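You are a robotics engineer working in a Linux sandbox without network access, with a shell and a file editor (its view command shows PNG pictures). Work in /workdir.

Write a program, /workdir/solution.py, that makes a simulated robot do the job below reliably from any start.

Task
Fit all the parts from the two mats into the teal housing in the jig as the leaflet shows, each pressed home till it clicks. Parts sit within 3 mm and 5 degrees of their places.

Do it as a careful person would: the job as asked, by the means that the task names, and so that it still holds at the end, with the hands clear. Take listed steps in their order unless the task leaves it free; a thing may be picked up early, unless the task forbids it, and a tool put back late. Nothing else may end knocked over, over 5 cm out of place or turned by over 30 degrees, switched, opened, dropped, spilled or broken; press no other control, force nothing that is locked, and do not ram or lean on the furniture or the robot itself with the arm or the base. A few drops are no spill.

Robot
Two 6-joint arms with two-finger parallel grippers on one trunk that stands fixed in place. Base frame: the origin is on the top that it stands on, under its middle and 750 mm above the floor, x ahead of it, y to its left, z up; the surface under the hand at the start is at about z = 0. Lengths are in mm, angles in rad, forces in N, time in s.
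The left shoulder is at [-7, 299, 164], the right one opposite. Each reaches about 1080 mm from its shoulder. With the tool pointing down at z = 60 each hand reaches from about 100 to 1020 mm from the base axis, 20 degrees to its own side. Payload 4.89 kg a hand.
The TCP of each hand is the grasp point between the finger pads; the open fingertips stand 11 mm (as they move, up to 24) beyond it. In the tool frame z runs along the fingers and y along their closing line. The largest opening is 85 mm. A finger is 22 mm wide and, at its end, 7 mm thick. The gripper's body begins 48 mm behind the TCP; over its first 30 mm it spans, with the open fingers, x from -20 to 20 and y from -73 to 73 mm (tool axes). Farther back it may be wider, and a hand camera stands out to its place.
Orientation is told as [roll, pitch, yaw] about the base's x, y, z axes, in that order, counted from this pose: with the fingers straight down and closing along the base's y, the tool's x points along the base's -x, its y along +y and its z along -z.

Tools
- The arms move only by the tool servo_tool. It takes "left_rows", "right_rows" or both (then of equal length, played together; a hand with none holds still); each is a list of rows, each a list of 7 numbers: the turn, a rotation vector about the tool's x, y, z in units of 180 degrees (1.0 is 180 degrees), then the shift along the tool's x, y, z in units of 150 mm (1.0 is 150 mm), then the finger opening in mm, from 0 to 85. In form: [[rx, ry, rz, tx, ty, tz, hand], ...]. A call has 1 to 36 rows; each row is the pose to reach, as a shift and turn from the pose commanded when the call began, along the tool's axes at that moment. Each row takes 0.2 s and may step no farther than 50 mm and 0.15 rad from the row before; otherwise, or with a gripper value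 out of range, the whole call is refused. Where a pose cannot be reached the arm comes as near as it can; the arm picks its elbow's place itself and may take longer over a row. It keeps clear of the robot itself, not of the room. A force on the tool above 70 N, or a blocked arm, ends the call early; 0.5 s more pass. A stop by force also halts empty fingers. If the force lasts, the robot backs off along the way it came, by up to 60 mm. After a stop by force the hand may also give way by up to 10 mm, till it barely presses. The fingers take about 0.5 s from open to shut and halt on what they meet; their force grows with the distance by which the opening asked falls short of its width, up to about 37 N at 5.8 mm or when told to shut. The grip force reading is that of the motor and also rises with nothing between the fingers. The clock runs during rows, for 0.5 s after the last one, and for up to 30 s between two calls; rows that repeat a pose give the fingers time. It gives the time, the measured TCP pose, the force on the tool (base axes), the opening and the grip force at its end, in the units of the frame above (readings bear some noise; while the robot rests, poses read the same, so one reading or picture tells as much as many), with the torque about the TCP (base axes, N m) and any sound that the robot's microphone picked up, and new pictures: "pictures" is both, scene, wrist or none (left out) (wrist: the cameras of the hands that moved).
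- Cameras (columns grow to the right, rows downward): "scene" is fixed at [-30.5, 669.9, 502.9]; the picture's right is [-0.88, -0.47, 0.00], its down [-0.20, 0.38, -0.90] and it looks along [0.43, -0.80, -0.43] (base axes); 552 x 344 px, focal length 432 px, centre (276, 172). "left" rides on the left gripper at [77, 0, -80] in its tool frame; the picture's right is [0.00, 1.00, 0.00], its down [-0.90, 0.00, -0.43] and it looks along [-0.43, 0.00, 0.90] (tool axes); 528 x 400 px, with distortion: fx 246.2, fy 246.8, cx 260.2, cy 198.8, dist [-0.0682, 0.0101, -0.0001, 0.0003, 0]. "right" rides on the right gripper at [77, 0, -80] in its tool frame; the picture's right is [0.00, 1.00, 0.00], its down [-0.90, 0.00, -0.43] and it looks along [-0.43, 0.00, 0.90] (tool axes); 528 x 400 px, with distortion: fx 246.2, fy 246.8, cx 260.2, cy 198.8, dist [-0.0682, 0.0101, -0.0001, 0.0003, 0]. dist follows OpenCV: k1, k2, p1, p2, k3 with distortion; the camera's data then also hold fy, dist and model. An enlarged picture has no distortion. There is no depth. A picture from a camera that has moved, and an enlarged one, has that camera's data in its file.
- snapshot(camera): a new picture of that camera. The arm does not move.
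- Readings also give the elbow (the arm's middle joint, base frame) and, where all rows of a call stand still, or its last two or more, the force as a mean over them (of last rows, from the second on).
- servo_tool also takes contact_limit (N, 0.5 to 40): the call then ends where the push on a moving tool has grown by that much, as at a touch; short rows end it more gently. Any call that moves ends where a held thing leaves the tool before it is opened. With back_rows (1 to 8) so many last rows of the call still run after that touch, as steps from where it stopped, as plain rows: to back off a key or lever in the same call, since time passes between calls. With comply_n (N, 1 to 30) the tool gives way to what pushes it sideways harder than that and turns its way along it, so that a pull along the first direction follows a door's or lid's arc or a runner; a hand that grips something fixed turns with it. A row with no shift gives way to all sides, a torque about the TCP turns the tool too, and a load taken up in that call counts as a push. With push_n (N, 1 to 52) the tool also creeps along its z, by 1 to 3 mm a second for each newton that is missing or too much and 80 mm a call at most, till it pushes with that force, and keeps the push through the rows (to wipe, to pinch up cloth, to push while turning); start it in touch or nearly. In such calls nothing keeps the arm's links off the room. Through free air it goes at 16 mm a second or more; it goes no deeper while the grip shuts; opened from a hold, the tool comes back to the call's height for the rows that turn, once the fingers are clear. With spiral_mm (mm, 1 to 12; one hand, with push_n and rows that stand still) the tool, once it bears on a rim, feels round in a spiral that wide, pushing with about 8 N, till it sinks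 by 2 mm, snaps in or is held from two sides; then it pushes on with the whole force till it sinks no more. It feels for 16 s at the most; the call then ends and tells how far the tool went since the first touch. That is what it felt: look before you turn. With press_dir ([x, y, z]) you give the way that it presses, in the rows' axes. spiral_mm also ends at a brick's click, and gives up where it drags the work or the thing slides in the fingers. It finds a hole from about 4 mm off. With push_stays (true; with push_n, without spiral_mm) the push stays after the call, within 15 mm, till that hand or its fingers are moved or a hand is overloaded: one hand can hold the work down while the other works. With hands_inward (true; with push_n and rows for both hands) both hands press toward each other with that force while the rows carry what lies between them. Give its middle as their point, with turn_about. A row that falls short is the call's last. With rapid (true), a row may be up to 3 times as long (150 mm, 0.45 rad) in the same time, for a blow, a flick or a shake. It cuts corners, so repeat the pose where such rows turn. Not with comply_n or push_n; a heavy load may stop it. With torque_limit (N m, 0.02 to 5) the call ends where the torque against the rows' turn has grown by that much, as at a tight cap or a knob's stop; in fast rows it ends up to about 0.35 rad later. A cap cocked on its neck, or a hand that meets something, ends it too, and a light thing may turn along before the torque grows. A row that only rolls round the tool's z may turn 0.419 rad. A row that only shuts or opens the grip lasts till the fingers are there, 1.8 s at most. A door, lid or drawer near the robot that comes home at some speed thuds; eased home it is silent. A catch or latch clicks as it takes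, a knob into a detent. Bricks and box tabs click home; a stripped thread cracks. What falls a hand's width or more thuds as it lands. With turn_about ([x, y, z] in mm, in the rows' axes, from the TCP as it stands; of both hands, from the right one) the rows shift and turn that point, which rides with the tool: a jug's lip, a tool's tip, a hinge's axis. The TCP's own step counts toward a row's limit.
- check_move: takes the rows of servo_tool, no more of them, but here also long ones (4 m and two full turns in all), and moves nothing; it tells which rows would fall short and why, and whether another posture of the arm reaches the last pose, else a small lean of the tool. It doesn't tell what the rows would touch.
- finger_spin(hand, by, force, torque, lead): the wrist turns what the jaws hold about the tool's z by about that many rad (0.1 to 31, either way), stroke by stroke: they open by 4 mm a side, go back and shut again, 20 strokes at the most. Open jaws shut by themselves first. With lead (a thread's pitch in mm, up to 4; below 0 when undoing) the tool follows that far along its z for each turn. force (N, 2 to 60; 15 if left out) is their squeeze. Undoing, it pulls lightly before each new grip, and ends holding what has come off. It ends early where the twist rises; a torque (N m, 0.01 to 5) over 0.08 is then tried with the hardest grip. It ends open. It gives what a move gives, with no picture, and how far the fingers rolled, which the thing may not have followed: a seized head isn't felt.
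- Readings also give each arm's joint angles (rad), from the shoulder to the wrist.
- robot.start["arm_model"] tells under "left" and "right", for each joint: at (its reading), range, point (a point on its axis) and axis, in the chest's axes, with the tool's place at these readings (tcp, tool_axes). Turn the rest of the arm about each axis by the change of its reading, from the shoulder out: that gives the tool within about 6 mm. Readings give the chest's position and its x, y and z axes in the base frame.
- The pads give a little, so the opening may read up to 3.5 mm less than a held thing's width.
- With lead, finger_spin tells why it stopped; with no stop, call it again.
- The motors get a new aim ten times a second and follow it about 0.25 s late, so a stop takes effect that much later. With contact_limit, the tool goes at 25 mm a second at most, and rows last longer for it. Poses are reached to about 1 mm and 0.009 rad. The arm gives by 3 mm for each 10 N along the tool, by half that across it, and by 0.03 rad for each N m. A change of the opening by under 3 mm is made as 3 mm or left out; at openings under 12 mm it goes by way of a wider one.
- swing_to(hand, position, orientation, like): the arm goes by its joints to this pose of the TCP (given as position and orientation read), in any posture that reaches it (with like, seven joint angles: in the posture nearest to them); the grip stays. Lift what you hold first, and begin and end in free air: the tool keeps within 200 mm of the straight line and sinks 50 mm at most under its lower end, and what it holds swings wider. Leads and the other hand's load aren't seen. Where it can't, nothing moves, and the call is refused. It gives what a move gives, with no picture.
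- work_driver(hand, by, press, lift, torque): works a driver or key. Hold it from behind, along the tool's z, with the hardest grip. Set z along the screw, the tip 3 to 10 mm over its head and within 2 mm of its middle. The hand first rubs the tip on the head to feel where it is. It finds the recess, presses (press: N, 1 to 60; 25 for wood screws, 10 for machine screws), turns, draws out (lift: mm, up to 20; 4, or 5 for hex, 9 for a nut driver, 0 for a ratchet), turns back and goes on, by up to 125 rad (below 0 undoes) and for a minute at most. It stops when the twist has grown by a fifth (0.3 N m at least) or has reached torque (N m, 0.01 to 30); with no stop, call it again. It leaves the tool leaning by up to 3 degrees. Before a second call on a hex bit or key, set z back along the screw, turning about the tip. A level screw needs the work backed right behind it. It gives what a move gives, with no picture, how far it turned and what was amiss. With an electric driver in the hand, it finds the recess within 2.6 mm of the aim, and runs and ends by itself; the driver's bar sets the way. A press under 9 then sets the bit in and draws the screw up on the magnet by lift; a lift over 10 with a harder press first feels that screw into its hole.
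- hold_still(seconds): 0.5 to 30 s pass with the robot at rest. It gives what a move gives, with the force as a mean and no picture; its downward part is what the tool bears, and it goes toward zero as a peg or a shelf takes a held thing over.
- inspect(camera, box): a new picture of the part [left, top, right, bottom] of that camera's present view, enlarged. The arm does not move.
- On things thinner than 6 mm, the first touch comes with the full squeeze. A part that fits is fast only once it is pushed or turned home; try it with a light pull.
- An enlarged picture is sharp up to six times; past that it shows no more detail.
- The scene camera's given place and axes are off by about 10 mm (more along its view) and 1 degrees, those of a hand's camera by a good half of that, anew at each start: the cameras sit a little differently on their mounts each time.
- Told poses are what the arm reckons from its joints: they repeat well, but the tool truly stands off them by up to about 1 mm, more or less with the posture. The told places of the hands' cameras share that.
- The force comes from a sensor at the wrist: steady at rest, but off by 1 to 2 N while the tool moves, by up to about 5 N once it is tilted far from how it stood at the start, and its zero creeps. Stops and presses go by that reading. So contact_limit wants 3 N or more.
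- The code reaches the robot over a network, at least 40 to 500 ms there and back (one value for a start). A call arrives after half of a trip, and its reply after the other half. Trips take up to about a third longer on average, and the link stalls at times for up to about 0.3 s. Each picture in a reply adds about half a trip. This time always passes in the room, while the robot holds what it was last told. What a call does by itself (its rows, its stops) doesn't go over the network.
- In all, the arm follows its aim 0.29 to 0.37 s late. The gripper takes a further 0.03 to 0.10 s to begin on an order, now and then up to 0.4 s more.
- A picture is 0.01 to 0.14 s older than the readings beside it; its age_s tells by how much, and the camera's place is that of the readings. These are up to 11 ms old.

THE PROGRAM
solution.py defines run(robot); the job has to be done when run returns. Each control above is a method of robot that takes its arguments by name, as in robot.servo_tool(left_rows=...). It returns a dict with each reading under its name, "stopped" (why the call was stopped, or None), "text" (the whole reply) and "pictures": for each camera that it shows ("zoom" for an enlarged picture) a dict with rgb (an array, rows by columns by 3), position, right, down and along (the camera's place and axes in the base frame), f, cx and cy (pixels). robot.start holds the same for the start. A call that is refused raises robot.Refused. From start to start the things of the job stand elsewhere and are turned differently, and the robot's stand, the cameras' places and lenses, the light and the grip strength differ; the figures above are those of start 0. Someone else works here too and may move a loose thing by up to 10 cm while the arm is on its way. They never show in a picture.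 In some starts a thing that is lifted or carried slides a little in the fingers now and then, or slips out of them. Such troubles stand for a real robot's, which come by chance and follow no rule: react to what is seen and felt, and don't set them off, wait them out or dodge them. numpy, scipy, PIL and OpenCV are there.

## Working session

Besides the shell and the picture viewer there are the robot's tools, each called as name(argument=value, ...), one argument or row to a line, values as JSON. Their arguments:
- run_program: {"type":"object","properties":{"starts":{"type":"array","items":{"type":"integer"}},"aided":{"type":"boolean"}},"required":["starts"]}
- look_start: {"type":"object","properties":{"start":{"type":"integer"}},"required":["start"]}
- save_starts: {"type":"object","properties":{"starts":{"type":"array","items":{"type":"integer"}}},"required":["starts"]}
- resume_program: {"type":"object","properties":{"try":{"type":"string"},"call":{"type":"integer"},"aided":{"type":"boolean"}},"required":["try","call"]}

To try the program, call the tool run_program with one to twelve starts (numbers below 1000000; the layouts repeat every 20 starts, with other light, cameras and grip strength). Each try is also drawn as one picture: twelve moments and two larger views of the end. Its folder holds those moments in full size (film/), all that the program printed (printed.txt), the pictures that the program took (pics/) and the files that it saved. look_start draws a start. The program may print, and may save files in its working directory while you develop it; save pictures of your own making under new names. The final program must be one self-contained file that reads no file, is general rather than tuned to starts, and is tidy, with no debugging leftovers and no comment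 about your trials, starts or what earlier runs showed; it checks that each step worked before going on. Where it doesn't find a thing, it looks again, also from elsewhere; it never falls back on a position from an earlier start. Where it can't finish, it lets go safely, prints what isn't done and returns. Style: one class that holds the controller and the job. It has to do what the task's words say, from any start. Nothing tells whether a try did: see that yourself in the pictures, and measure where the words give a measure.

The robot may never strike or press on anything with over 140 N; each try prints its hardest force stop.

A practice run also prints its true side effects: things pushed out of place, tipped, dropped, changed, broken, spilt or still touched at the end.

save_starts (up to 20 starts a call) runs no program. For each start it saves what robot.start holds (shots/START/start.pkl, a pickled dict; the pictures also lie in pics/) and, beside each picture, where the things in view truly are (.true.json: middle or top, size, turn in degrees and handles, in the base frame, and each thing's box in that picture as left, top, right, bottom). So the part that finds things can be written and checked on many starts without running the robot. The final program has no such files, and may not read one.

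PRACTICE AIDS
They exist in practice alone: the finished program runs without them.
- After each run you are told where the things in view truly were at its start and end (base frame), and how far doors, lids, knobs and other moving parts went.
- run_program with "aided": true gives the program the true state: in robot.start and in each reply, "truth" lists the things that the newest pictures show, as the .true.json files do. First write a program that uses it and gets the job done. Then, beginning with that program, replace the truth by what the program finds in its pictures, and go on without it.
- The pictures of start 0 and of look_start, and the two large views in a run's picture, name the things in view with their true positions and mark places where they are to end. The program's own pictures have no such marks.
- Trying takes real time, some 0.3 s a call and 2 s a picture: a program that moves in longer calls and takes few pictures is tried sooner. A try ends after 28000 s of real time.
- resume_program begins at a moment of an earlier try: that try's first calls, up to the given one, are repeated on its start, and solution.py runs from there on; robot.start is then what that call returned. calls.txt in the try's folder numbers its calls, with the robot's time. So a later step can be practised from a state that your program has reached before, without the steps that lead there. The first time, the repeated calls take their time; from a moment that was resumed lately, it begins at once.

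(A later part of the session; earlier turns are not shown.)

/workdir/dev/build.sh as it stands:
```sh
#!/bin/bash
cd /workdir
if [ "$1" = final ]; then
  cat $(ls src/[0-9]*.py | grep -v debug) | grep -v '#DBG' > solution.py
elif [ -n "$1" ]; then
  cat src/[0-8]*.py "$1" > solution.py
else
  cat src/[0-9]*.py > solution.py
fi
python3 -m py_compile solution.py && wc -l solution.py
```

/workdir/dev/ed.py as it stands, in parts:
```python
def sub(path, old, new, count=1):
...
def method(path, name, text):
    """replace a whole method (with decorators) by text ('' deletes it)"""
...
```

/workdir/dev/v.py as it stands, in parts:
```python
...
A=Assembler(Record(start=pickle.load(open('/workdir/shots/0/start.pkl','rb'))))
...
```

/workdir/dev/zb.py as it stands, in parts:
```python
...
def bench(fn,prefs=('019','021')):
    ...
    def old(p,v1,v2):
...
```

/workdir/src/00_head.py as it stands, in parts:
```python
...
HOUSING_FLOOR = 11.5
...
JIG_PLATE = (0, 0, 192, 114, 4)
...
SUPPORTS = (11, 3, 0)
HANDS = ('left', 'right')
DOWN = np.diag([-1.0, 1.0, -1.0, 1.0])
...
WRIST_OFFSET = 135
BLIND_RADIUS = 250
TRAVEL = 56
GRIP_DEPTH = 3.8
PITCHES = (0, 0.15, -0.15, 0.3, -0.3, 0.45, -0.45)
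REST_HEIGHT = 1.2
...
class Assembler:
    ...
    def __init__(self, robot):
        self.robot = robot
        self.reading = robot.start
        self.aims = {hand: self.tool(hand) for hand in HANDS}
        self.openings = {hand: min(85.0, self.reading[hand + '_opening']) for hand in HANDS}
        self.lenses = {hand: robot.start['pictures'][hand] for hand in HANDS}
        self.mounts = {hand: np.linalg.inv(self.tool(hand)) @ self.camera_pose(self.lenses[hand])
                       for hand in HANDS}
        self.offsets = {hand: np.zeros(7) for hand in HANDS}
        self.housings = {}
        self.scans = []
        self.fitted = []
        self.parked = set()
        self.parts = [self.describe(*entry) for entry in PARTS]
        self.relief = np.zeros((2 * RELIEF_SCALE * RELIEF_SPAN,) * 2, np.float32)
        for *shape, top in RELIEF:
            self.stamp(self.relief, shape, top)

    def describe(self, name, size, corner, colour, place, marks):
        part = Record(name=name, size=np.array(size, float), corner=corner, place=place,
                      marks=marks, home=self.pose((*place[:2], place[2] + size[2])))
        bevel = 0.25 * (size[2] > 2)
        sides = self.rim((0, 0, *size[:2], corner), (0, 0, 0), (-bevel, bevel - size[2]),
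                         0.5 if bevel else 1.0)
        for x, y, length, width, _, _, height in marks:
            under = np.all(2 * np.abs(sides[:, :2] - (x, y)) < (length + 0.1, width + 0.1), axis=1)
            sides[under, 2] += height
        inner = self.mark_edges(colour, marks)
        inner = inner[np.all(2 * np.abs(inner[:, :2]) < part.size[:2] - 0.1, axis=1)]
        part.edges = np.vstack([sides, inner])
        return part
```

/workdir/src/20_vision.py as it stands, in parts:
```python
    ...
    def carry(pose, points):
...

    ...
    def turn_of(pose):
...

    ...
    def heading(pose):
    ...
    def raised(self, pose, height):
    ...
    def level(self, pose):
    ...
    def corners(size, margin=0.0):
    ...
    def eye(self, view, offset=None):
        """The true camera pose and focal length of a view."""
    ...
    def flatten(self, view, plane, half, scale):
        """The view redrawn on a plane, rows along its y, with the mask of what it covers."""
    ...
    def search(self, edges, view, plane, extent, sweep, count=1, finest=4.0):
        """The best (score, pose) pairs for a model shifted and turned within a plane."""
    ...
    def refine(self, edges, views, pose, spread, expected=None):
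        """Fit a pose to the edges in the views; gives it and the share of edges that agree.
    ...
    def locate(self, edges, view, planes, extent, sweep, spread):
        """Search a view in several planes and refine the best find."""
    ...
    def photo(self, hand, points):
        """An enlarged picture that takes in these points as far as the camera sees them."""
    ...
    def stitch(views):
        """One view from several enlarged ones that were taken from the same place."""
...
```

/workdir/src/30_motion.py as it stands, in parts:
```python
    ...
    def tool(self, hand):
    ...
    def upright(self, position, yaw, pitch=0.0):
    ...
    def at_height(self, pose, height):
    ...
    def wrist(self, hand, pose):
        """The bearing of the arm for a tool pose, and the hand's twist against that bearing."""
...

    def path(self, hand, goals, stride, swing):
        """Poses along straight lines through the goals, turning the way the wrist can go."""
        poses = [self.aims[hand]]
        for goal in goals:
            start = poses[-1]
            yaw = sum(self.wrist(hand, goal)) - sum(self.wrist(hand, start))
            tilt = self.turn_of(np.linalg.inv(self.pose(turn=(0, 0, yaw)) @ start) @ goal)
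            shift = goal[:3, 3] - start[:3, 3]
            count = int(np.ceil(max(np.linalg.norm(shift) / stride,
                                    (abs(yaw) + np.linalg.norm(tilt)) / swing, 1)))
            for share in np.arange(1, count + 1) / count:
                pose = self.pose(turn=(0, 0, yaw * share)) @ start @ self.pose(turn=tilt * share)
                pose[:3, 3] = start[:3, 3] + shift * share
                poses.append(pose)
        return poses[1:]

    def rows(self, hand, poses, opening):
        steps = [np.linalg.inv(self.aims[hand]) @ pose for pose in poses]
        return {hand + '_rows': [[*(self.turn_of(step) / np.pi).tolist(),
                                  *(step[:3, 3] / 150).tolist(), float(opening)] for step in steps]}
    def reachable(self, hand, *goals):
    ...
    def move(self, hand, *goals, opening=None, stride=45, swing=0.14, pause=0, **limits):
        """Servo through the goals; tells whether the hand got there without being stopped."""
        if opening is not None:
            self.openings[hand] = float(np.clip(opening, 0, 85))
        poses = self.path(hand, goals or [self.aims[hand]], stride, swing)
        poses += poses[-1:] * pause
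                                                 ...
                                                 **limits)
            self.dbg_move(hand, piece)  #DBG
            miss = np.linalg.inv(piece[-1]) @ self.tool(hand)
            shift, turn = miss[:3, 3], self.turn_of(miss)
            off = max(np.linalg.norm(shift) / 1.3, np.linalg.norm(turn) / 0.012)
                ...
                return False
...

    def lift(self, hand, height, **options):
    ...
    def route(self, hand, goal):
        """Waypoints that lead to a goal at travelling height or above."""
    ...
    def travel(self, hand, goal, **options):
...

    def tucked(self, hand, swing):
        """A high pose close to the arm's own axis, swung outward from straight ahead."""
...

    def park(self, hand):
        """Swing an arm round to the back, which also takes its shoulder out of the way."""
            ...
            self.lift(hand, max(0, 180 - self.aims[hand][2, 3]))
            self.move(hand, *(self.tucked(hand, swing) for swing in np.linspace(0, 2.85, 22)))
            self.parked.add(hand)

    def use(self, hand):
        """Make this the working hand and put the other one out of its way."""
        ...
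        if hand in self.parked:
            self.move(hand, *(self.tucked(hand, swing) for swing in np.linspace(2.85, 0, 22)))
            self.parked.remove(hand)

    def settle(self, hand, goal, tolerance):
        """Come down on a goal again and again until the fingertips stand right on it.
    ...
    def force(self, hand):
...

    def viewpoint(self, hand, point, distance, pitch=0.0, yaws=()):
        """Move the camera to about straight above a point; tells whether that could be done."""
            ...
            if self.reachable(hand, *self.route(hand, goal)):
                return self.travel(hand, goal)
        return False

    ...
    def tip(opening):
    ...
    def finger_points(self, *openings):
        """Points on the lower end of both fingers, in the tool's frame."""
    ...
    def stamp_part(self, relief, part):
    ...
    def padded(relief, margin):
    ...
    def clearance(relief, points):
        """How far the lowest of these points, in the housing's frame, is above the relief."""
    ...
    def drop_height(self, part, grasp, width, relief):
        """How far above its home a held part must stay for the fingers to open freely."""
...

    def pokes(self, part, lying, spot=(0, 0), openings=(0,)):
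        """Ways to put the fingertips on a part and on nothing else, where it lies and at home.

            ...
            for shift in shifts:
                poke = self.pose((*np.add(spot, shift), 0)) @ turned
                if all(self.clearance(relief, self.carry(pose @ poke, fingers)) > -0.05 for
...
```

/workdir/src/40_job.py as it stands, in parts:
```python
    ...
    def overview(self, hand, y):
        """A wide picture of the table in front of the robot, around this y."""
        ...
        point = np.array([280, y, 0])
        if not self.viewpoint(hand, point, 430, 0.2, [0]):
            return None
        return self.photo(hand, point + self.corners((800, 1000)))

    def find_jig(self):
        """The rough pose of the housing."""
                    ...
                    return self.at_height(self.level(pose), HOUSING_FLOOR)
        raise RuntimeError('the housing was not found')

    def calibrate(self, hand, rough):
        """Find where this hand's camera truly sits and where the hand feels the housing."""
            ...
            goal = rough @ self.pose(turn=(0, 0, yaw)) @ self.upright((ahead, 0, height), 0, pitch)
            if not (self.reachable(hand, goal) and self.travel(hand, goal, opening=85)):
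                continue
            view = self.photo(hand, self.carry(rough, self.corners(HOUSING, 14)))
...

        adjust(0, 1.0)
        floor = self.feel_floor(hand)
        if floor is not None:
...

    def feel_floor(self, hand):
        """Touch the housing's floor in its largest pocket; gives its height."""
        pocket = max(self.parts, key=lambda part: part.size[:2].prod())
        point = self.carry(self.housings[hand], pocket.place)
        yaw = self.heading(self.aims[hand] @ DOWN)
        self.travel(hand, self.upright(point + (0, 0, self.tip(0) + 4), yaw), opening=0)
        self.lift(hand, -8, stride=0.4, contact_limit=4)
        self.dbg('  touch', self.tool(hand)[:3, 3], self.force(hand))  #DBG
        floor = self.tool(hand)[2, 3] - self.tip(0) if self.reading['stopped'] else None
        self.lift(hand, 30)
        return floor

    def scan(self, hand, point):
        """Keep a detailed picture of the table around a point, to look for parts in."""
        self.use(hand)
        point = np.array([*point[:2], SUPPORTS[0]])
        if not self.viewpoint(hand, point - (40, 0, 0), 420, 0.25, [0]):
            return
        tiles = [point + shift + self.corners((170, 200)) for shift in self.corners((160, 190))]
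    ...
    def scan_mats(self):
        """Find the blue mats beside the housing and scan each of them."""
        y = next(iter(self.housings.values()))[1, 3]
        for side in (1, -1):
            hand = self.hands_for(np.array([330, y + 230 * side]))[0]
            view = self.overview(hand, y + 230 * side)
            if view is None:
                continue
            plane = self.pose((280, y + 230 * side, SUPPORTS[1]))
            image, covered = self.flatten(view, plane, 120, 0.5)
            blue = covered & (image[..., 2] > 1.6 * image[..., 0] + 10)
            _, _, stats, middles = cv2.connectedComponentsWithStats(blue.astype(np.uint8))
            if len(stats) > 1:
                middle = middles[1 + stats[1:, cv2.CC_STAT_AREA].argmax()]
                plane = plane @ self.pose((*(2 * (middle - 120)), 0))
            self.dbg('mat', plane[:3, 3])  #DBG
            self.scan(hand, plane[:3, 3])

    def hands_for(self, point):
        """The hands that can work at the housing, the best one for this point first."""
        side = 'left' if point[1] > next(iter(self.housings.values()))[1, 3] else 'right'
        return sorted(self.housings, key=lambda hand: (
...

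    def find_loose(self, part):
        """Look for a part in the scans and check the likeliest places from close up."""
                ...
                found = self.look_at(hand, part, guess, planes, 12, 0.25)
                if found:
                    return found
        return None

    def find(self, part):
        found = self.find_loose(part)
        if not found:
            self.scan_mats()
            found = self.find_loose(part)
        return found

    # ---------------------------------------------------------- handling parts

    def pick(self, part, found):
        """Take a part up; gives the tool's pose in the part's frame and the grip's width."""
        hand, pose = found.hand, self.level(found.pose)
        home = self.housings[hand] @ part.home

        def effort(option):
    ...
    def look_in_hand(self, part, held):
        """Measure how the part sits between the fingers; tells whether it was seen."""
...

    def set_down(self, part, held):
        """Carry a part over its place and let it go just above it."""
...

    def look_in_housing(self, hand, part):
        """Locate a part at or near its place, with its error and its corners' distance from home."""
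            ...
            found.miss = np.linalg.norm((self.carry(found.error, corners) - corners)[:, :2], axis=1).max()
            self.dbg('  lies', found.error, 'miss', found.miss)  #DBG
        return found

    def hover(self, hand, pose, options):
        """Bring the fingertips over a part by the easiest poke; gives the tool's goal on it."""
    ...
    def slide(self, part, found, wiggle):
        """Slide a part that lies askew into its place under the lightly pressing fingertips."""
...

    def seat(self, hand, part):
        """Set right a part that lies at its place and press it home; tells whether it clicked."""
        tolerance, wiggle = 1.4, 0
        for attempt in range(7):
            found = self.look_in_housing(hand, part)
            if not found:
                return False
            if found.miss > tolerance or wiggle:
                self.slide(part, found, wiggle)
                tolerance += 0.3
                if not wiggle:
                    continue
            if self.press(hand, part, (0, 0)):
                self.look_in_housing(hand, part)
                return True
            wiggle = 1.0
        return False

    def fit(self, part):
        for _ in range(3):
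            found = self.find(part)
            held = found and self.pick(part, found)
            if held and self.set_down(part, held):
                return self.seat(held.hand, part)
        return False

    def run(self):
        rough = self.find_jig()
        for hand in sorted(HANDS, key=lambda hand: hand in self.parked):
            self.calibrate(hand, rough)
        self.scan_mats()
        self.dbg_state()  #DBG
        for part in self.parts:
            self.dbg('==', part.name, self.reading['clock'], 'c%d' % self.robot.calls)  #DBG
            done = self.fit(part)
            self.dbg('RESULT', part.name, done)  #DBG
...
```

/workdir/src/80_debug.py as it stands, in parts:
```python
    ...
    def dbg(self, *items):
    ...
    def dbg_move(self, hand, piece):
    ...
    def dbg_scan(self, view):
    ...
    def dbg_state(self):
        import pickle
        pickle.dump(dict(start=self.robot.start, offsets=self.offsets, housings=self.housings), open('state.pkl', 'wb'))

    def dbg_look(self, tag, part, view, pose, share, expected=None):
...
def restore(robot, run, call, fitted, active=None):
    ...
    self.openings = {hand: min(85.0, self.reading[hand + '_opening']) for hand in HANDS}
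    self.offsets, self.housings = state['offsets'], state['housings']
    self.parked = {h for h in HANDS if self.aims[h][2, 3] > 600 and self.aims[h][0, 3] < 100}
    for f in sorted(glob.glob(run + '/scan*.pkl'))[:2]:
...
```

View /workdir/dev/a.png

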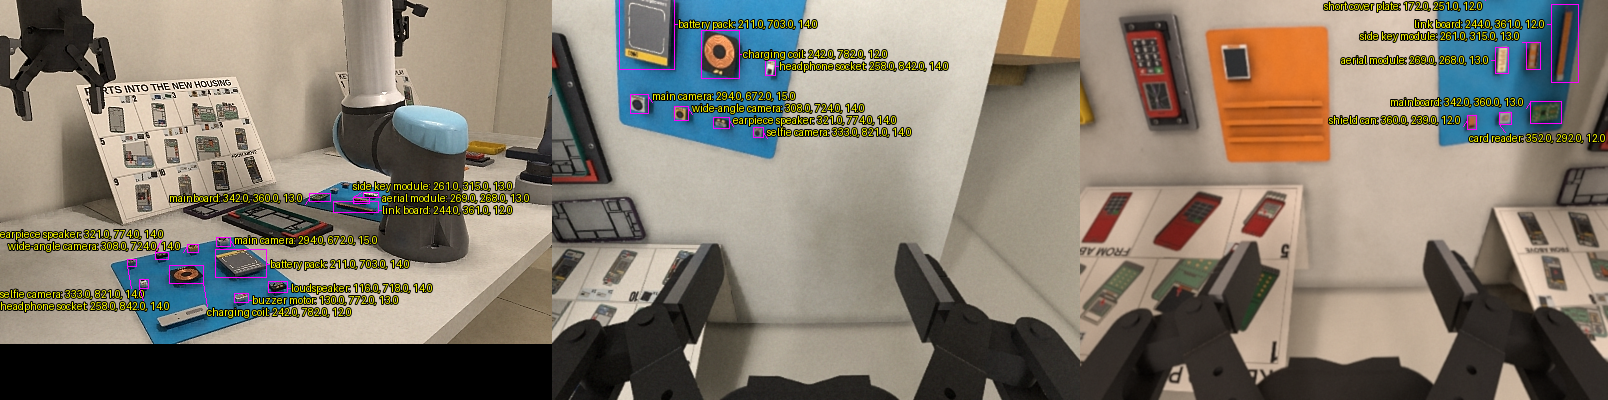

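```bash
cd /workdir; cp -r src dev/src_021; python3 - <<'EOF'
exec(open('dev/ed.py').read())
M='30_motion.py'; J='40_job.py'; H='00_head.py'
method(M,'path','''
    def path(self, hand, goals, stride, swing):
        """Poses through the goals, arcing round the arm's base and turning as the wrist can."""
        poses, base = [self.aims[hand]], complex(*self.base(hand))
        for goal in goals:
            start = poses[-1]
            yaw = sum(self.wrist(hand, goal)) - sum(self.wrist(hand, start))
            tilt = self.turn_of(np.linalg.inv(self.pose(turn=(0, 0, yaw)) @ start) @ goal)
            first, last = (complex(*pose[:2, 3]) - base for pose in (start, goal))
            arc, rise = np.log(last) - np.log(first), goal[2, 3] - start[2, 3]
            length = np.hypot(abs(arc) * max(abs(first), abs(last)), rise)
            count = int(np.ceil(max(length / stride, (abs(yaw) + np.linalg.norm(tilt)) / swing, 1)))
            for share in np.arange(1, count + 1) / count:
                pose = self.pose(turn=(0, 0, yaw * share)) @ start @ self.pose(turn=tilt * share)
                spot = base + first * np.exp(arc * share)
                pose[:3, 3] = spot.real, spot.imag, start[2, 3] + rise * share
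                poses.append(pose)
        return poses[1:]
''')
sub(M,"            self.dbg_move(hand, piece)  #DBG\n","            self.dbg_move(hand, piece)  #DBG\n            self.clicked |= 'snap' in self.reading.get('heard', '')\n")
sub(M,"self.move(hand, *(self.tucked(hand, swing) for swing in np.linspace(0, 2.85, 22)))","self.move(hand, self.tucked(hand, 0), self.tucked(hand, 2.85), swing=0.135)")
sub(M,"self.move(hand, *(self.tucked(hand, swing) for swing in np.linspace(2.85, 0, 22)))","self.move(hand, self.tucked(hand, 0), swing=0.135)")
sub(M,"    def tucked(self, hand, swing):",'''    def approach(self, hand, goal, pivot, **options):
        """Travel to a goal, leaning the tool about a pivot if the arm can't get there otherwise."""
        x, y = goal[:2, 3] - self.base(hand)
        axis = np.array([-y, x, 0]) / np.hypot(x, y) * np.sign(np.mean(REACH) - np.hypot(x, y))
        for lean in (0, 0.15, 0.3, 0.45):
            leaned = self.pose(pivot + (0, 0, 70 * lean), lean * axis) @ self.pose(-pivot) @ goal
            if self.reachable(hand, *self.route(hand, leaned)):
                return self.travel(hand, leaned, **options)
        return False

    def tucked(self, hand, swing):''')
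sub(M,"def viewpoint(self, hand, point, distance, pitch=0.0, yaws=()):","def viewpoint(self, hand, point, distance, pitch=0.0, yaws=(), **options):")
sub(M,"                return self.travel(hand, goal)\n        return False","                return self.travel(hand, goal, **options)\n        return False")
method(M,'grips','''
    def grips(self, part, lying):
        """Ways to hold a part that lies thus in the housing's frame, and to let it go at home.

        Each is a cost, the tool's pose in the part's frame and the grip's width.
        """
        relief, options = self.padded(self.relief, 1.0), []
        for quarter, offset, pitch in product(range(4), (0, 2, -2, 4, -4, 6, -6), PITCHES):
            width, length = part.size[1 - quarter % 2], part.size[quarter % 2]
            if width > 78 or pitch and offset:
                continue
            grasp = (self.upright((0, 0, -GRIP_DEPTH), quarter * np.pi / 2, pitch)
                     @ self.pose((6 * np.sign(pitch) - offset, 0, -self.tip(width))))
            cost = (self.drop_height(part, grasp, width, relief) + 0.15 * abs(offset)
                    + 0.02 * width + 0.03 * max(0, length - 22) + 20 * abs(pitch))
            if self.over_jig(lying):
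                fingers = self.carry(lying @ grasp, self.finger_points(width + 1, width + 5))
                cost += 10 * max(0, -self.clearance(relief, fingers))
            options.append((cost, grasp, width))
        return options

    @staticmethod
    def over_jig(lying):
        return np.all(2 * np.abs(lying[:2, 3]) < JIG_PLATE[2:4])
''')
sub(H,"BLIND_RADIUS = 250\n","REACH = (250, 880)\n")
sub(H,"        self.parked = set()\n","        self.parked = set()\n        self.mats = []\n        self.held = None\n        self.clicked = False\n")
sub(H,"marks=marks, home=self.pose((*place[:2], place[2] + size[2])))","marks=marks, home=self.pose((*place[:2], place[2] + size[2])),\n                      lost=None, failures=[])")

sub(J,"        raise RuntimeError('the housing was not found')","        return None")
sub(J,"""            if not (self.reachable(hand, goal) and self.travel(hand, goal, opening=85)):
                continue""","""            if not self.approach(hand, goal, goal[:3, 3] - (0, 0, height), opening=85):
                continue""")
method(J,'feel_floor','''
    def feel_floor(self, hand):
        """Touch the housing's floor in its largest pocket; gives its height."""
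        def fingertips():
            return self.carry(self.tool(hand), self.finger_points(0))[:, 2].min()

        pocket = max(self.parts, key=lambda part: part.size[:2].prod())
        point = self.carry(self.housings[hand], pocket.place)
        goal = self.upright(point + (0, 0, self.tip(0) + 12), self.heading(self.aims[hand] @ DOWN))
        if not self.approach(hand, goal, point + (0, 0, 12), opening=0):
            return None
        self.lift(hand, point[2] + 4 - fingertips(), stride=5)
        self.lift(hand, -8, stride=0.4, contact_limit=4)
        self.dbg('  touch', self.tool(hand), fingertips(), self.force(hand))  #DBG
        floor = fingertips() if self.reading['stopped'] else None
        self.lift(hand, 30)
        return floor
''')
method(J,'scan','''
    def scan(self, point):
        """Keep a detailed picture of the table around a point, to look for parts in."""
        point = np.array([*point[:2], SUPPORTS[0]])
        for hand in self.hands_for(point):
            self.use(hand)
            if self.viewpoint(hand, point, 420, 0.1, [0], opening=85):
                view = self.stitch([self.photo(hand, point + shift + self.corners((180, 210)))
                                    for shift in self.corners((170, 200))])
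                view.point = point
                self.dbg_scan(view)  #DBG
                self.scans = [view] + [old for old in self.scans
                                       if np.linalg.norm(old.point - point) > 120]
                return
''')
sub(J,"""            hand = self.hands_for(np.array([330, y + 230 * side]))[0]
            view = self.overview(hand, y + 230 * side)
            if view is None:
                continue
            plane = self.pose((280, y + 230 * side, SUPPORTS[1]))
            image, covered = self.flatten(view, plane, 120, 0.5)
            blue = covered & (image[..., 2] > 1.6 * image[..., 0] + 10)
            _, _, stats, middles = cv2.connectedComponentsWithStats(blue.astype(np.uint8))
            if len(stats) > 1:
                middle = middles[1 + stats[1:, cv2.CC_STAT_AREA].argmax()]
                plane = plane @ self.pose((*(2 * (middle - 120)), 0))
            self.dbg('mat', plane[:3, 3])  #DBG
            self.scan(hand, plane[:3, 3])
""","""            plane = self.pose((280, y + 230 * side, SUPPORTS[1]))
            view = self.overview(self.hands_for(plane[:3, 3])[0], plane[1, 3])
            if view is not None:
                image, covered = self.flatten(view, plane, 120, 0.5)
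                blue = covered & (image[..., 2] > 1.6 * image[..., 0] + 10)
                _, _, stats, middles = cv2.connectedComponentsWithStats(blue.astype(np.uint8))
                if len(stats) > 1:
                    middle = middles[1 + stats[1:, cv2.CC_STAT_AREA].argmax()]
                    plane = plane @ self.pose((*(2 * (middle - 120)), 0))
            self.dbg('mat', plane[:3, 3])  #DBG
            self.mats.append(plane[:3, 3])
            self.scan(plane[:3, 3])
""")
sub(J,"        y = next(iter(self.housings.values()))[1, 3]\n","        y = self.jig[1, 3]\n")
sub(J,"if not self.viewpoint(hand, point, 430, 0.2, [0]):","if not self.viewpoint(hand, point, 430, 0.15, [0], opening=85):")
method(J,'hands_for','''
    def hands_for(self, *points):
        """The calibrated hands, the one that reaches these points most easily first."""
        def strain(hand):
            radii = np.array([np.linalg.norm(point[:2] - self.base(hand)) for point in points])
            return np.abs(radii - radii.clip(*REACH)).sum(), radii[0]

        return sorted(self.housings, key=strain)
''')
method(J,'look_at','''
    def look_at(self, hand, part, guess, planes, extent, sweep):
        """Locate a part from close above; gives its pose, the fit's quality and the view."""
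        radius = np.linalg.norm(part.size[:2]) / 2
        distance = max(TRAVEL + 80 - guess[2, 3], 3.2 * (radius + 6))
        if not self.viewpoint(hand, guess[:3, 3], distance):
            return Record(share=0)
        view = self.photo(hand, self.carry(guess, self.corners(part.size, 0.8 * extent)))
        pose, share = self.locate(part.edges, view, planes, extent, sweep,
                                  (3, 3, 0.7, 0.02, 0.02, 0.1))
        self.dbg_look('  look', part, view, pose, share)  #DBG
        return Record(hand=hand, pose=pose, share=share, view=view)
''')
method(J,'find_loose','''
    def find_in(self, part, scans):
        """Look for a part in scans and check the likeliest places from close up."""
        peaks = [peak for view in scans for peak in self.search(
            part.edges, view, self.pose(view.point + (0, 0, part.size[2])), 190, np.pi, 3, 2.2)]
        peaks.sort(key=lambda peak: -peak[0])
        self.dbg('  peaks', *['%.2f(%d,%d)' % (s, *p[:2, 3]) for s, p in peaks[:4]])  #DBG
        for score, guess in peaks[:3]:
            if score < 0.7 * peaks[0][0]:
                break
            hands = self.hands_for(guess[:3, 3], self.carry(self.jig, part.place))
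            hand = min(hands, key=part.failures.count)
            self.use(hand)
            planes = [self.at_height(guess, support + part.size[2])
                      for support in (*SUPPORTS, 16, 20)]
            found = self.look_at(hand, part, guess, planes, 12, 0.25)
            if found.share > 0.78:
                return found
        if peaks and part.lost is None:
            part.lost = peaks[0][1][:3, 3]
        return None
''')
method(J,'find','''
    def find(self, part):
        """Look for a part in the scans at hand, then in new ones, first where it got lost."""
        found = self.find_in(part, self.scans) if part.lost is None else None
        places = [part.lost, *self.mats, self.jig[:3, 3]]
        places += [self.jig[:3, 3] + (x, y, 0) for y in (200, -200, 420, -420) for x in (-170, 90)]
        for place in places:
            if not found and place is not None:
                self.scan(place)
                found = self.find_in(part, self.scans[:1])
        if found:
            part.lost = found.pose[:3, 3]
        return found
''')
method(J,'pick','''
    def choose_grip(self, part, found):
        """The best grip with which the hand gets to the part and to its home, or None."""
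        hand, pose = found.hand, self.level(found.pose)
        home = self.housings[hand] @ part.home

        def effort(option):
            twist = max(abs(self.wrist(hand, frame @ option[1])[1]) for frame in (pose, home))
            return (option[0] + 0.1 * twist + 10 * (twist > 2.9)
                    + 3 * part.failures.count(option[2]))

        lying = np.linalg.inv(self.housings[hand]) @ pose
        for _, grasp, width in sorted(self.grips(part, lying), key=effort):
            above = self.at_height(pose @ grasp, TRAVEL)
            if self.reachable(hand, above, pose @ grasp, above,
                              self.at_height(home @ grasp, TRAVEL), home @ grasp):
                return Record(hand=hand, grasp=grasp, width=width)
        part.failures.append(hand)
        return None

    def look_again(self, part, found):
        """Take a second, slanting look at a part, which tells its height; gives its pose."""
        hand, pose = found.hand, self.level(found.pose)
        ray = self.eye(found.view)[0][:3, 3] - pose[:3, 3]
        planes = [self.pose(ray / ray[2] * rise) @ pose for rise in np.arange(-10, 11, 2)
                  if -3 < pose[2, 3] + rise - part.size[2] < 25]
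        view = self.photo(hand, np.vstack([self.carry(plane, self.corners(part.size, 3))
                                           for plane in planes]))
        seen, _ = self.locate(part.edges, view, planes, 2.5, 0.03, (1, 1, 0.03, 1e-3, 1e-3, 0.02))
        pose, _ = self.refine(part.edges, [found.view, view], seen, (1, 1, 1, 0.01, 0.01, 0.02))
        _, share = self.refine(part.edges, [view], pose, (1, 1, 0.5, 0.01, 0.01, 0.02))
        self.dbg_look('  again', part, view, pose, share)  #DBG
        if share < 0.6:
            return None
        tops = np.add(SUPPORTS, part.size[2] + self.housings[hand][2, 3] - HOUSING_FLOOR)
        rise = tops[np.abs(tops - pose[2, 3]).argmin()] - pose[2, 3]
        self.dbg('  support', pose[2, 3] - part.size[2], rise)  #DBG
        return self.raised(self.level(pose), 0.6 * rise * (abs(rise) < 1.5))

    def pick(self, part, found):
        """Take a part up; tells whether it is in the hand."""
        hand, held = found.hand, self.choose_grip(part, found)
        if not held:
            return False
        width = held.width
        self.travel(hand, self.at_height(self.level(found.pose) @ held.grasp, TRAVEL),
                    opening=width + 8)
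        pose = self.look_again(part, found)
        if pose is None:
            return False
        goal = pose @ held.grasp
        self.dbg('  grasp', held.grasp @ DOWN, width)  #DBG
        self.move(hand, self.raised(goal, 9))
        if self.move(hand, goal, stride=2, contact_limit=4):
            self.settle(hand, goal, 0.4)
        held.grasp = np.linalg.inv(pose) @ self.tool(hand)
        self.dbg('  short by', self.tool(hand)[2, 3] - goal[2, 3], self.force(hand))  #DBG
        if self.tool(hand)[2, 3] - goal[2, 3] < GRIP_DEPTH + 1 - min(part.size[2], 2.5):
            self.move(hand, opening=width + 2)
            self.move(hand, opening=width - 4.5, pause=2)
            self.dbg('  grip', self.reading[hand + '_opening'], self.reading[hand + '_gripper_force'], self.reading[hand + '_contact_force'])  #DBG
            self.held = held
        self.lift(hand, 12, stride=4)
        if not self.holding():
            part.failures.append(width)
            self.let_go()
        return self.held is not None
''')
method(J,'holding','''
    def holding(self):
        held = self.held
        return (held is not None and self.reading[held.hand + '_opening'] > held.width - 3.2
                and self.reading[held.hand + '_gripper_force'] > 8)

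    def let_go(self):
        """Open the hand; whatever it still holds is first lowered on to what lies below."""
        if self.held is not None:
            hand = self.held.hand
            if self.holding():
                self.lift(hand, self.tip(self.held.width) - self.aims[hand][2, 3], stride=2,
                          contact_limit=4)
            self.move(hand, opening=self.held.width + 5, pause=2)
            self.held = None
''')
method(J,'set_down','''
    def set_down(self, part):
        """Carry the held part over its place and let it go just above; tells whether it did."""
        held, hand = self.held, self.held.hand
        home = self.housings[hand] @ part.home
        relief = self.padded(self.relief, 1.0)

        def goal(rise):
            height = self.drop_height(part, held.grasp, held.width, relief)
            return self.raised(home, height + rise) @ held.grasp

        arrived = self.travel(hand, goal(9), stride=25) and self.holding()
        if arrived:
            self.look_in_hand(part, held)
            self.move(hand, goal(9))
            self.move(hand, goal(0), stride=2, contact_limit=5)
            self.dbg('  lower', self.drop_height(part, held.grasp, held.width, relief), self.reading['stopped'])  #DBG
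            if self.holding():
                self.settle(hand, goal(0), 0.25)
            self.dbg('  release', np.linalg.inv(home) @ self.tool(hand) @ np.linalg.inv(held.grasp), self.reading[hand + '_contact_force'])  #DBG
            self.move(hand, opening=held.width + 5, pause=2)
            self.held = None
        self.let_go()
        part.lost = self.tool(hand)[:3, 3]
        return arrived
''')
sub(J,"""        if found:
            found.error""","""        if found.share > 0.6:
            found.error""")
sub(J,"""            self.dbg('  lies', found.error, 'miss', found.miss)  #DBG
        return found""","""            self.dbg('  lies', found.error, 'miss', found.miss)  #DBG
            return found
        return None""")
method(J,'press','''
    def press(self, hand, part):
        """Press on a part with the shut fingers until it clicks or the force gets too high."""
        goal = self.hover(hand, self.housings[hand] @ part.home, self.pokes(part, part.home))
        if goal is None:
            return
        above = self.raised(goal, REST_HEIGHT + 2.5)
        self.move(hand, above, stride=3)
        self.settle(hand, above, 0.5)
        idle = self.force(hand)
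        trace = []  #DBG
        for _ in range(14):
            self.lift(hand, -1.5, stride=0.75)
            trace.append('%.1f:%.0f%s' % (self.tool(hand)[2, 3] - goal[2, 3], self.force(hand) - idle, self.reading.get('heard', '')))  #DBG
            if self.clicked or self.force(hand) - idle > 27:
                break
        self.dbg('  press', *trace, 'c%d' % self.robot.calls)  #DBG
        self.lift(hand, 25, stride=5)
''')
sub(M,"def pokes(self, part, lying, spot=(0, 0), openings=(0,)):","def pokes(self, part, lying, openings=(0,)):")
sub(M,"poke = self.pose((*np.add(spot, shift), 0)) @ turned","poke = self.pose((*shift, 0)) @ turned")
method(J,'seat','''
    def seat(self, hand, part):
        """Set right a part that lies at its place and press it; tells whether it is home."""
        tolerance, wiggle = 1.4, 0
        for _ in range(9):
            found = self.look_in_housing(hand, part)
            if not found or self.clicked:
                return bool(found) and found.miss < 3
            if found.miss > tolerance or wiggle:
                self.slide(part, found, wiggle)
                tolerance += 0.3
                if not wiggle:
                    continue
            if not self.clicked:
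                self.press(hand, part)
            wiggle = 1.0
        return self.clicked
''')
method(J,'fit','''
    def fit(self, part):
        """Bring a part home, starting over from wherever it lies after a mishap."""
        self.clicked = False
        for _ in range(6):
            found = self.find(part)
            if not found:
                return False
            error = np.linalg.inv(self.housings[found.hand] @ part.home) @ found.pose
            near = np.linalg.norm(error[:2, 3]) < 8 and abs(self.heading(error)) < 0.25
            if near and 'seat' not in part.failures[-1:] or (
                    self.pick(part, found) and self.set_down(part)):
                if self.seat(found.hand, part):
                    return True
                part.failures.append('seat')
        return False
''')
method(J,'run','''
    def prepare(self):
        """Find the housing and the mats; tells whether a hand can work there."""
        self.jig = self.find_jig()
        if self.jig is not None:
            for hand in sorted(HANDS, key=lambda hand: hand in self.parked):
                self.calibrate(hand, self.jig)
        if self.housings:
            self.scan_mats()
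            self.dbg_state()  #DBG
        return bool(self.housings)

    def run(self):
        try:
            for part in self.parts if self.prepare() else []:
                self.dbg('==', part.name, self.reading['clock'], 'c%d' % self.robot.calls)  #DBG
                if not self.fit(part):
                    self.dbg('RESULT', part.name, False)  #DBG
                    break
                self.dbg('RESULT', part.name, True)  #DBG
                self.fitted.append(part.name)
                self.stamp_part(self.relief, part)
        except self.robot.Refused as refusal:
            print('The robot refused a move:', refusal)
        self.let_go()
        for hand in HANDS:
            self.park(hand)
        missing = [part.name for part in self.parts if part.name not in self.fitted]
        print('Not fitted: ' + ', '.join(missing) if missing else 'All parts clicked home.')
''')
sub(H,"        self.housings = {}\n","        self.jig = None\n        self.housings = {}\n")
sub('80_debug.py',"housings=self.housings), open","housings=self.housings, jig=self.jig, mats=self.mats), open")
sub('80_debug.py',"    self.offsets, self.housings = state['offsets'], state['housings']\n","    self.offsets, self.housings, self.jig, self.mats = (state[k] for k in ('offsets', 'housings', 'jig', 'mats'))\n")
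EOF
dev/build.sh
cat > dev/zb4.py <<'EOF'
exec(open('/workdir/dev/zb.py').read().split("if __name__")[0])
A.dbg=lambda *a:None
res={}
def lk(tag,part,view,pose,share): res['r']=(pose,share)
A.dbg_look=lk
for dz in (0,-8,6):
    def new(p,v1,v2):
        A.photo=lambda *a:v2; A.housings[v1.hand]=v1.housing
        ray=A.eye(v1)[0][:3,3]-v1.pose[:3,3]
        A.look_again(p,Record(hand=v1.hand,pose=A.pose(ray/ray[2]*dz)@v1.pose,view=v1))
        return res['r']
    bench(new)
EOF
python3 dev/zb4.py
```

```text
1170 solution.py
charging board     [ 2.1 -0.4  0.1 -1.  -0.9 -0.1 -0.3] 0.85
mainboard          [-0.  -2.4 -3.1 -0.1 -2.8 -2.4 -1.5] 0.93
wide-angle camera  [ 0.1  0.1 -0.2 -0.3] 0.97
main camera        [0.  0.2 0.5 0.3 0.2] 0.84
earpiece           [ 0.4  0.1  0.4 -1.3 -0.7  0.3] 0.95
selfie camera      [-0.4 -0.  -0.1 -0.8  1.5  0.2] 0.8
headphone socket   [-0.4 -1.   0.4 -0.1 -0.1 -2.  -0. ] 0.8
buzzer             [-0.3 -0.6 -0.4 -0.6  0.8 -0.6 -0.5] 0.83
loudspeaker        [-0.2  0.1  0.3  1.1 -0.4 -0.1 -0. ] 0.91
aerial             [ 0.  -0.1 -1.3 -0.2 -0.3 -0.4  0. ] 0.92
side key           [ 0.1  0.3  2.4  0.5  0.4 -0.7  0.4] 0.77
shield can         [-0.1  0.8 -0.8 -0.   0.2] 1.0
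card reader        [-0.8 -0.7 -0.6] 0.94
battery            [-0.6 -0.5  0.4 -0.9 -0.7 -0.4 -0. ] 0.97
charging coil      [-0.1 -0.6  0.2 -0.1 -0.1 -0.1 -0.2] 0.78
link board         [-0.5  0.2 -0.5 -0.  -0.4 -0.4 -0.2 -0.6] 0.84
short cover        [ 2.8 -0.3  0.8  0.2  0.4 -0.4  0.1] 0.85
long cover         [ 0.2 -0.4 -0.3 -0.2 -0.4 -0.7  0. ] 0.88
rms 0.8297166072536345 max 3.0567039154754134
charging board     [ 2.1 -0.4  0.1 -1.  -0.9 -0.1 -0.3] 0.85
mainboard          [-0.  -2.4 -3.1 -0.1 -2.8 -2.4 -1.5] 0.93
wide-angle camera  [ 0.1  0.1 -0.2 -0.3] 0.97
main camera        [0.  0.2 0.5 0.3 0.2] 0.84
earpiece           [ 0.4  0.1  0.4 -1.3 -0.7  0.3] 0.95
selfie camera      [-0.4 -0.  -0.1 -0.8  1.5  0.2] 0.8
headphone socket   [-0.4 -1.   0.4 -0.1 -0.1 -2.  -0. ] 0.8
buzzer             [-0.3 -0.6 -0.4 -0.6  0.8 -0.6 -0.5] 0.83
loudspeaker        [-0.2  0.1  0.3  1.1 -0.4 -0.1 -0. ] 0.91
aerial             [ 0.  -0.1 -1.3 -0.2 -0.3 -0.4  0. ] 0.92
side key           [ 0.1  0.3  2.4  0.5  0.4 -0.7  0.4] 0.77
shield can         [-0.1  0.8 -0.8 -0.   0.2] 1.0
card reader        [-0.8 -0.7 -0.6] 0.94
battery            [-0.6 -0.5  0.4 -0.9 -0.7 -0.4 -0. ] 0.97
charging coil      [-0.1 -0.6  0.2 -0.1 -0.1 -0.1 -0.2] 0.78
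link board         [-0.5  0.2 -0.5 -0.  -0.4 -0.4 -0.2 -0.6] 0.84
short cover        [ 2.8 -0.3  0.8  0.2  0.4 -0.4  0.1] 0.85
long cover         [ 0.2 -0.4 -0.3 -0.2 -0.4 -0.7  0. ] 0.88
rms 0.8297166053788878 max 3.056703915094431
charging board     [ 2.1 -0.4  0.1 -1.  -0.9 -0.1 -0.3] 0.85
mainboard          [-0.  -2.4 -3.1 -0.1 -2.8 -2.4 -1.5] 0.93
wide-angle camera  [ 0.1  0.1 -0.2 -0.3] 0.97
main camera        [0.  0.2 0.5 0.3 0.2] 0.84
earpiece           [ 0.4  0.1  0.4 -1.3 -0.7  0.3] 0.95
selfie camera      [-0.4 -0.  -0.1 -0.8  1.5  0.2] 0.8
headphone socket   [-0.4 -1.   0.4 -0.1 -0.1 -2.  -0. ] 0.8
buzzer             [-0.3 -0.6 -0.4 -0.6  0.8 -0.6 -0.5] 0.83
loudspeaker        [-0.2  0.1  0.3  1.1 -0.4 -0.1 -0. ] 0.91
aerial             [ 0.  -0.1 -1.3 -0.2 -0.3 -0.4  0. ] 0.92
side key           [ 0.1  0.3  2.4  0.5  0.4 -0.7  0.4] 0.77
shield can         [-0.1  0.8 -0.8 -0.   0.2] 1.0
card reader        [-0.8 -0.7 -0.6] 0.94
battery            [-0.6 -0.5  0.4 -0.9 -0.7 -0.4 -0. ] 0.97
charging coil      [-0.1 -0.6  0.2 -0.1 -0.1 -0.1 -0.2] 0.78
link board         [-0.5  0.2 -0.5 -0.  -0.4 -0.4 -0.2 -0.6] 0.84
short cover        [ 2.8 -0.3  0.8  0.2  0.4 -0.4  0.1] 0.85
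long cover         [ 0.2 -0.4 -0.3 -0.2 -0.4 -0.7  0. ] 0.88
rms 0.82971660537094 max 3.056703915090024
```

```bash
cd /workdir; python3 - <<'EOF'
exec(open('dev/ed.py').read())
M='30_motion.py'; J='40_job.py'; H='00_head.py'
method(J,'look_again','''
    def look_again(self, part, found):
        """Take a second, slanting look at a part, which tells its height; gives its pose."""
        hand, pose = found.hand, self.level(found.pose)
        first = self.eye(found.view)[0][:3, 3] - pose[:3, 3]
        planes = [self.pose(first / first[2] * rise) @ pose for rise in np.arange(-10, 11, 2)
                  if -3 < pose[2, 3] + rise - part.size[2] < 25]
        view = self.photo(hand, np.vstack([self.carry(plane, self.corners(part.size, 3))
                                           for plane in planes]))
        seen, share = self.locate(part.edges, view, planes, 2.5, 0.03,
                                  (1, 1, 0.3, 0.01, 0.01, 0.02))
        self.dbg_look('  again', part, view, seen, share)  #DBG
        if share < 0.6:
            return None
        second = self.eye(view)[0][:3, 3] - seen[:3, 3]
        rays = np.c_[first / first[2], second / second[2]]
        _, rise = np.linalg.lstsq(rays * (-1, 1), pose[:3, 3] - seen[:3, 3], rcond=None)[0]
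        doubt = 0.3 / max(np.linalg.norm(rays[:, 0] - rays[:, 1]), 0.02)
        floor = self.housings[hand][2, 3] - HOUSING_FLOOR
        gap = min(np.add(SUPPORTS, floor + part.size[2] - seen[2, 3] - rise), key=abs)
        self.dbg('  support', seen[2, 3] + rise - part.size[2], gap, doubt)  #DBG
        self.dbg_raw = self.pose(rays[:, 1] * rise) @ seen, share  #DBG
        if abs(gap) < 3.5 * doubt:
            rise += gap * doubt ** 2 / (doubt ** 2 + 0.16)
        return self.pose(rays[:, 1] * rise) @ self.level(seen)
''')
EOF
sed -i "s/return res\['r'\]/return A.dbg_raw/; s/for dz in (0,-8,6)/for dz in (-7,)/" dev/zb4.py; python3 dev/zb4.py
```

```text
charging board     [-0.1 -0.4  0.1 -0.9 -0.9 -0.1 -0.3] 0.81
mainboard          [-0.  -0.5  0.1 -0.1 -0.  -0.4 -0.3] 0.93
wide-angle camera  [ 0.1  0.2 -0.1 -0.2] 0.91
main camera        [0.  0.2 0.6 0.5 0.3] 0.88
earpiece           [ 0.4  0.   0.4 -0.3 -0.8  0.2] 0.91
selfie camera      [-0.5 -0.  -0.1 -1.  -0.5 -0. ] 0.8
headphone socket   [-0.4  0.6  0.4 -0.1 -0.1  0.4  0.1] 0.82
buzzer             [-0.4 -0.6 -0.4 -0.6  0.3 -0.6 -0.6] 0.74
loudspeaker        [-0.2  0.1  0.3  1.  -0.4 -0.1 -0. ] 0.93
aerial             [-0.1 -0.1  0.5 -0.2 -0.3 -0.5 -0.2] 0.97
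side key           [ 0.1  0.3  0.1  0.4  0.3 -0.7  0.4] 0.77
shield can         [-0.   0.8  0.1 -0.   0.2] 0.98
card reader        [-0.8  0.4 -0.6] 0.94
battery            [-0.6 -0.6  0.4 -0.9 -0.8 -0.4 -0.1] 0.97
charging coil      [-0.1 -0.8  0.2  0.1 -0.  -0.1 -0.4] 0.77
link board         [-0.9  1.   0.3  0.  -0.4 -0.4  0.2 -0.3] 0.84
short cover        [ 0.6 -0.7  0.4  0.2  0.5 -0.3  0.2] 0.97
long cover         [ 0.2 -1.  -0.3 -0.2 -0.4  0.9  0. ] 1.0
rms 0.44052656798307566 max 1.0424535841360942
```

```bash
cd /workdir; python3 - <<'EOF'
exec(open('dev/ed.py').read())
J='40_job.py'
sub(J,"""                    self.dbg('RESULT', part.name, False)  #DBG
""","""                    self.dbg('RESULT', part.name, False)  #DBG
                    self.stamp_part(self.relief, part)  #DBG
                    continue  #DBG
""")
EOF
dev/build.sh; python3 -m pyflakes solution.py 2>&1 | head
```

```text
1178 solution.py
python3.13: No module named pyflakes
```

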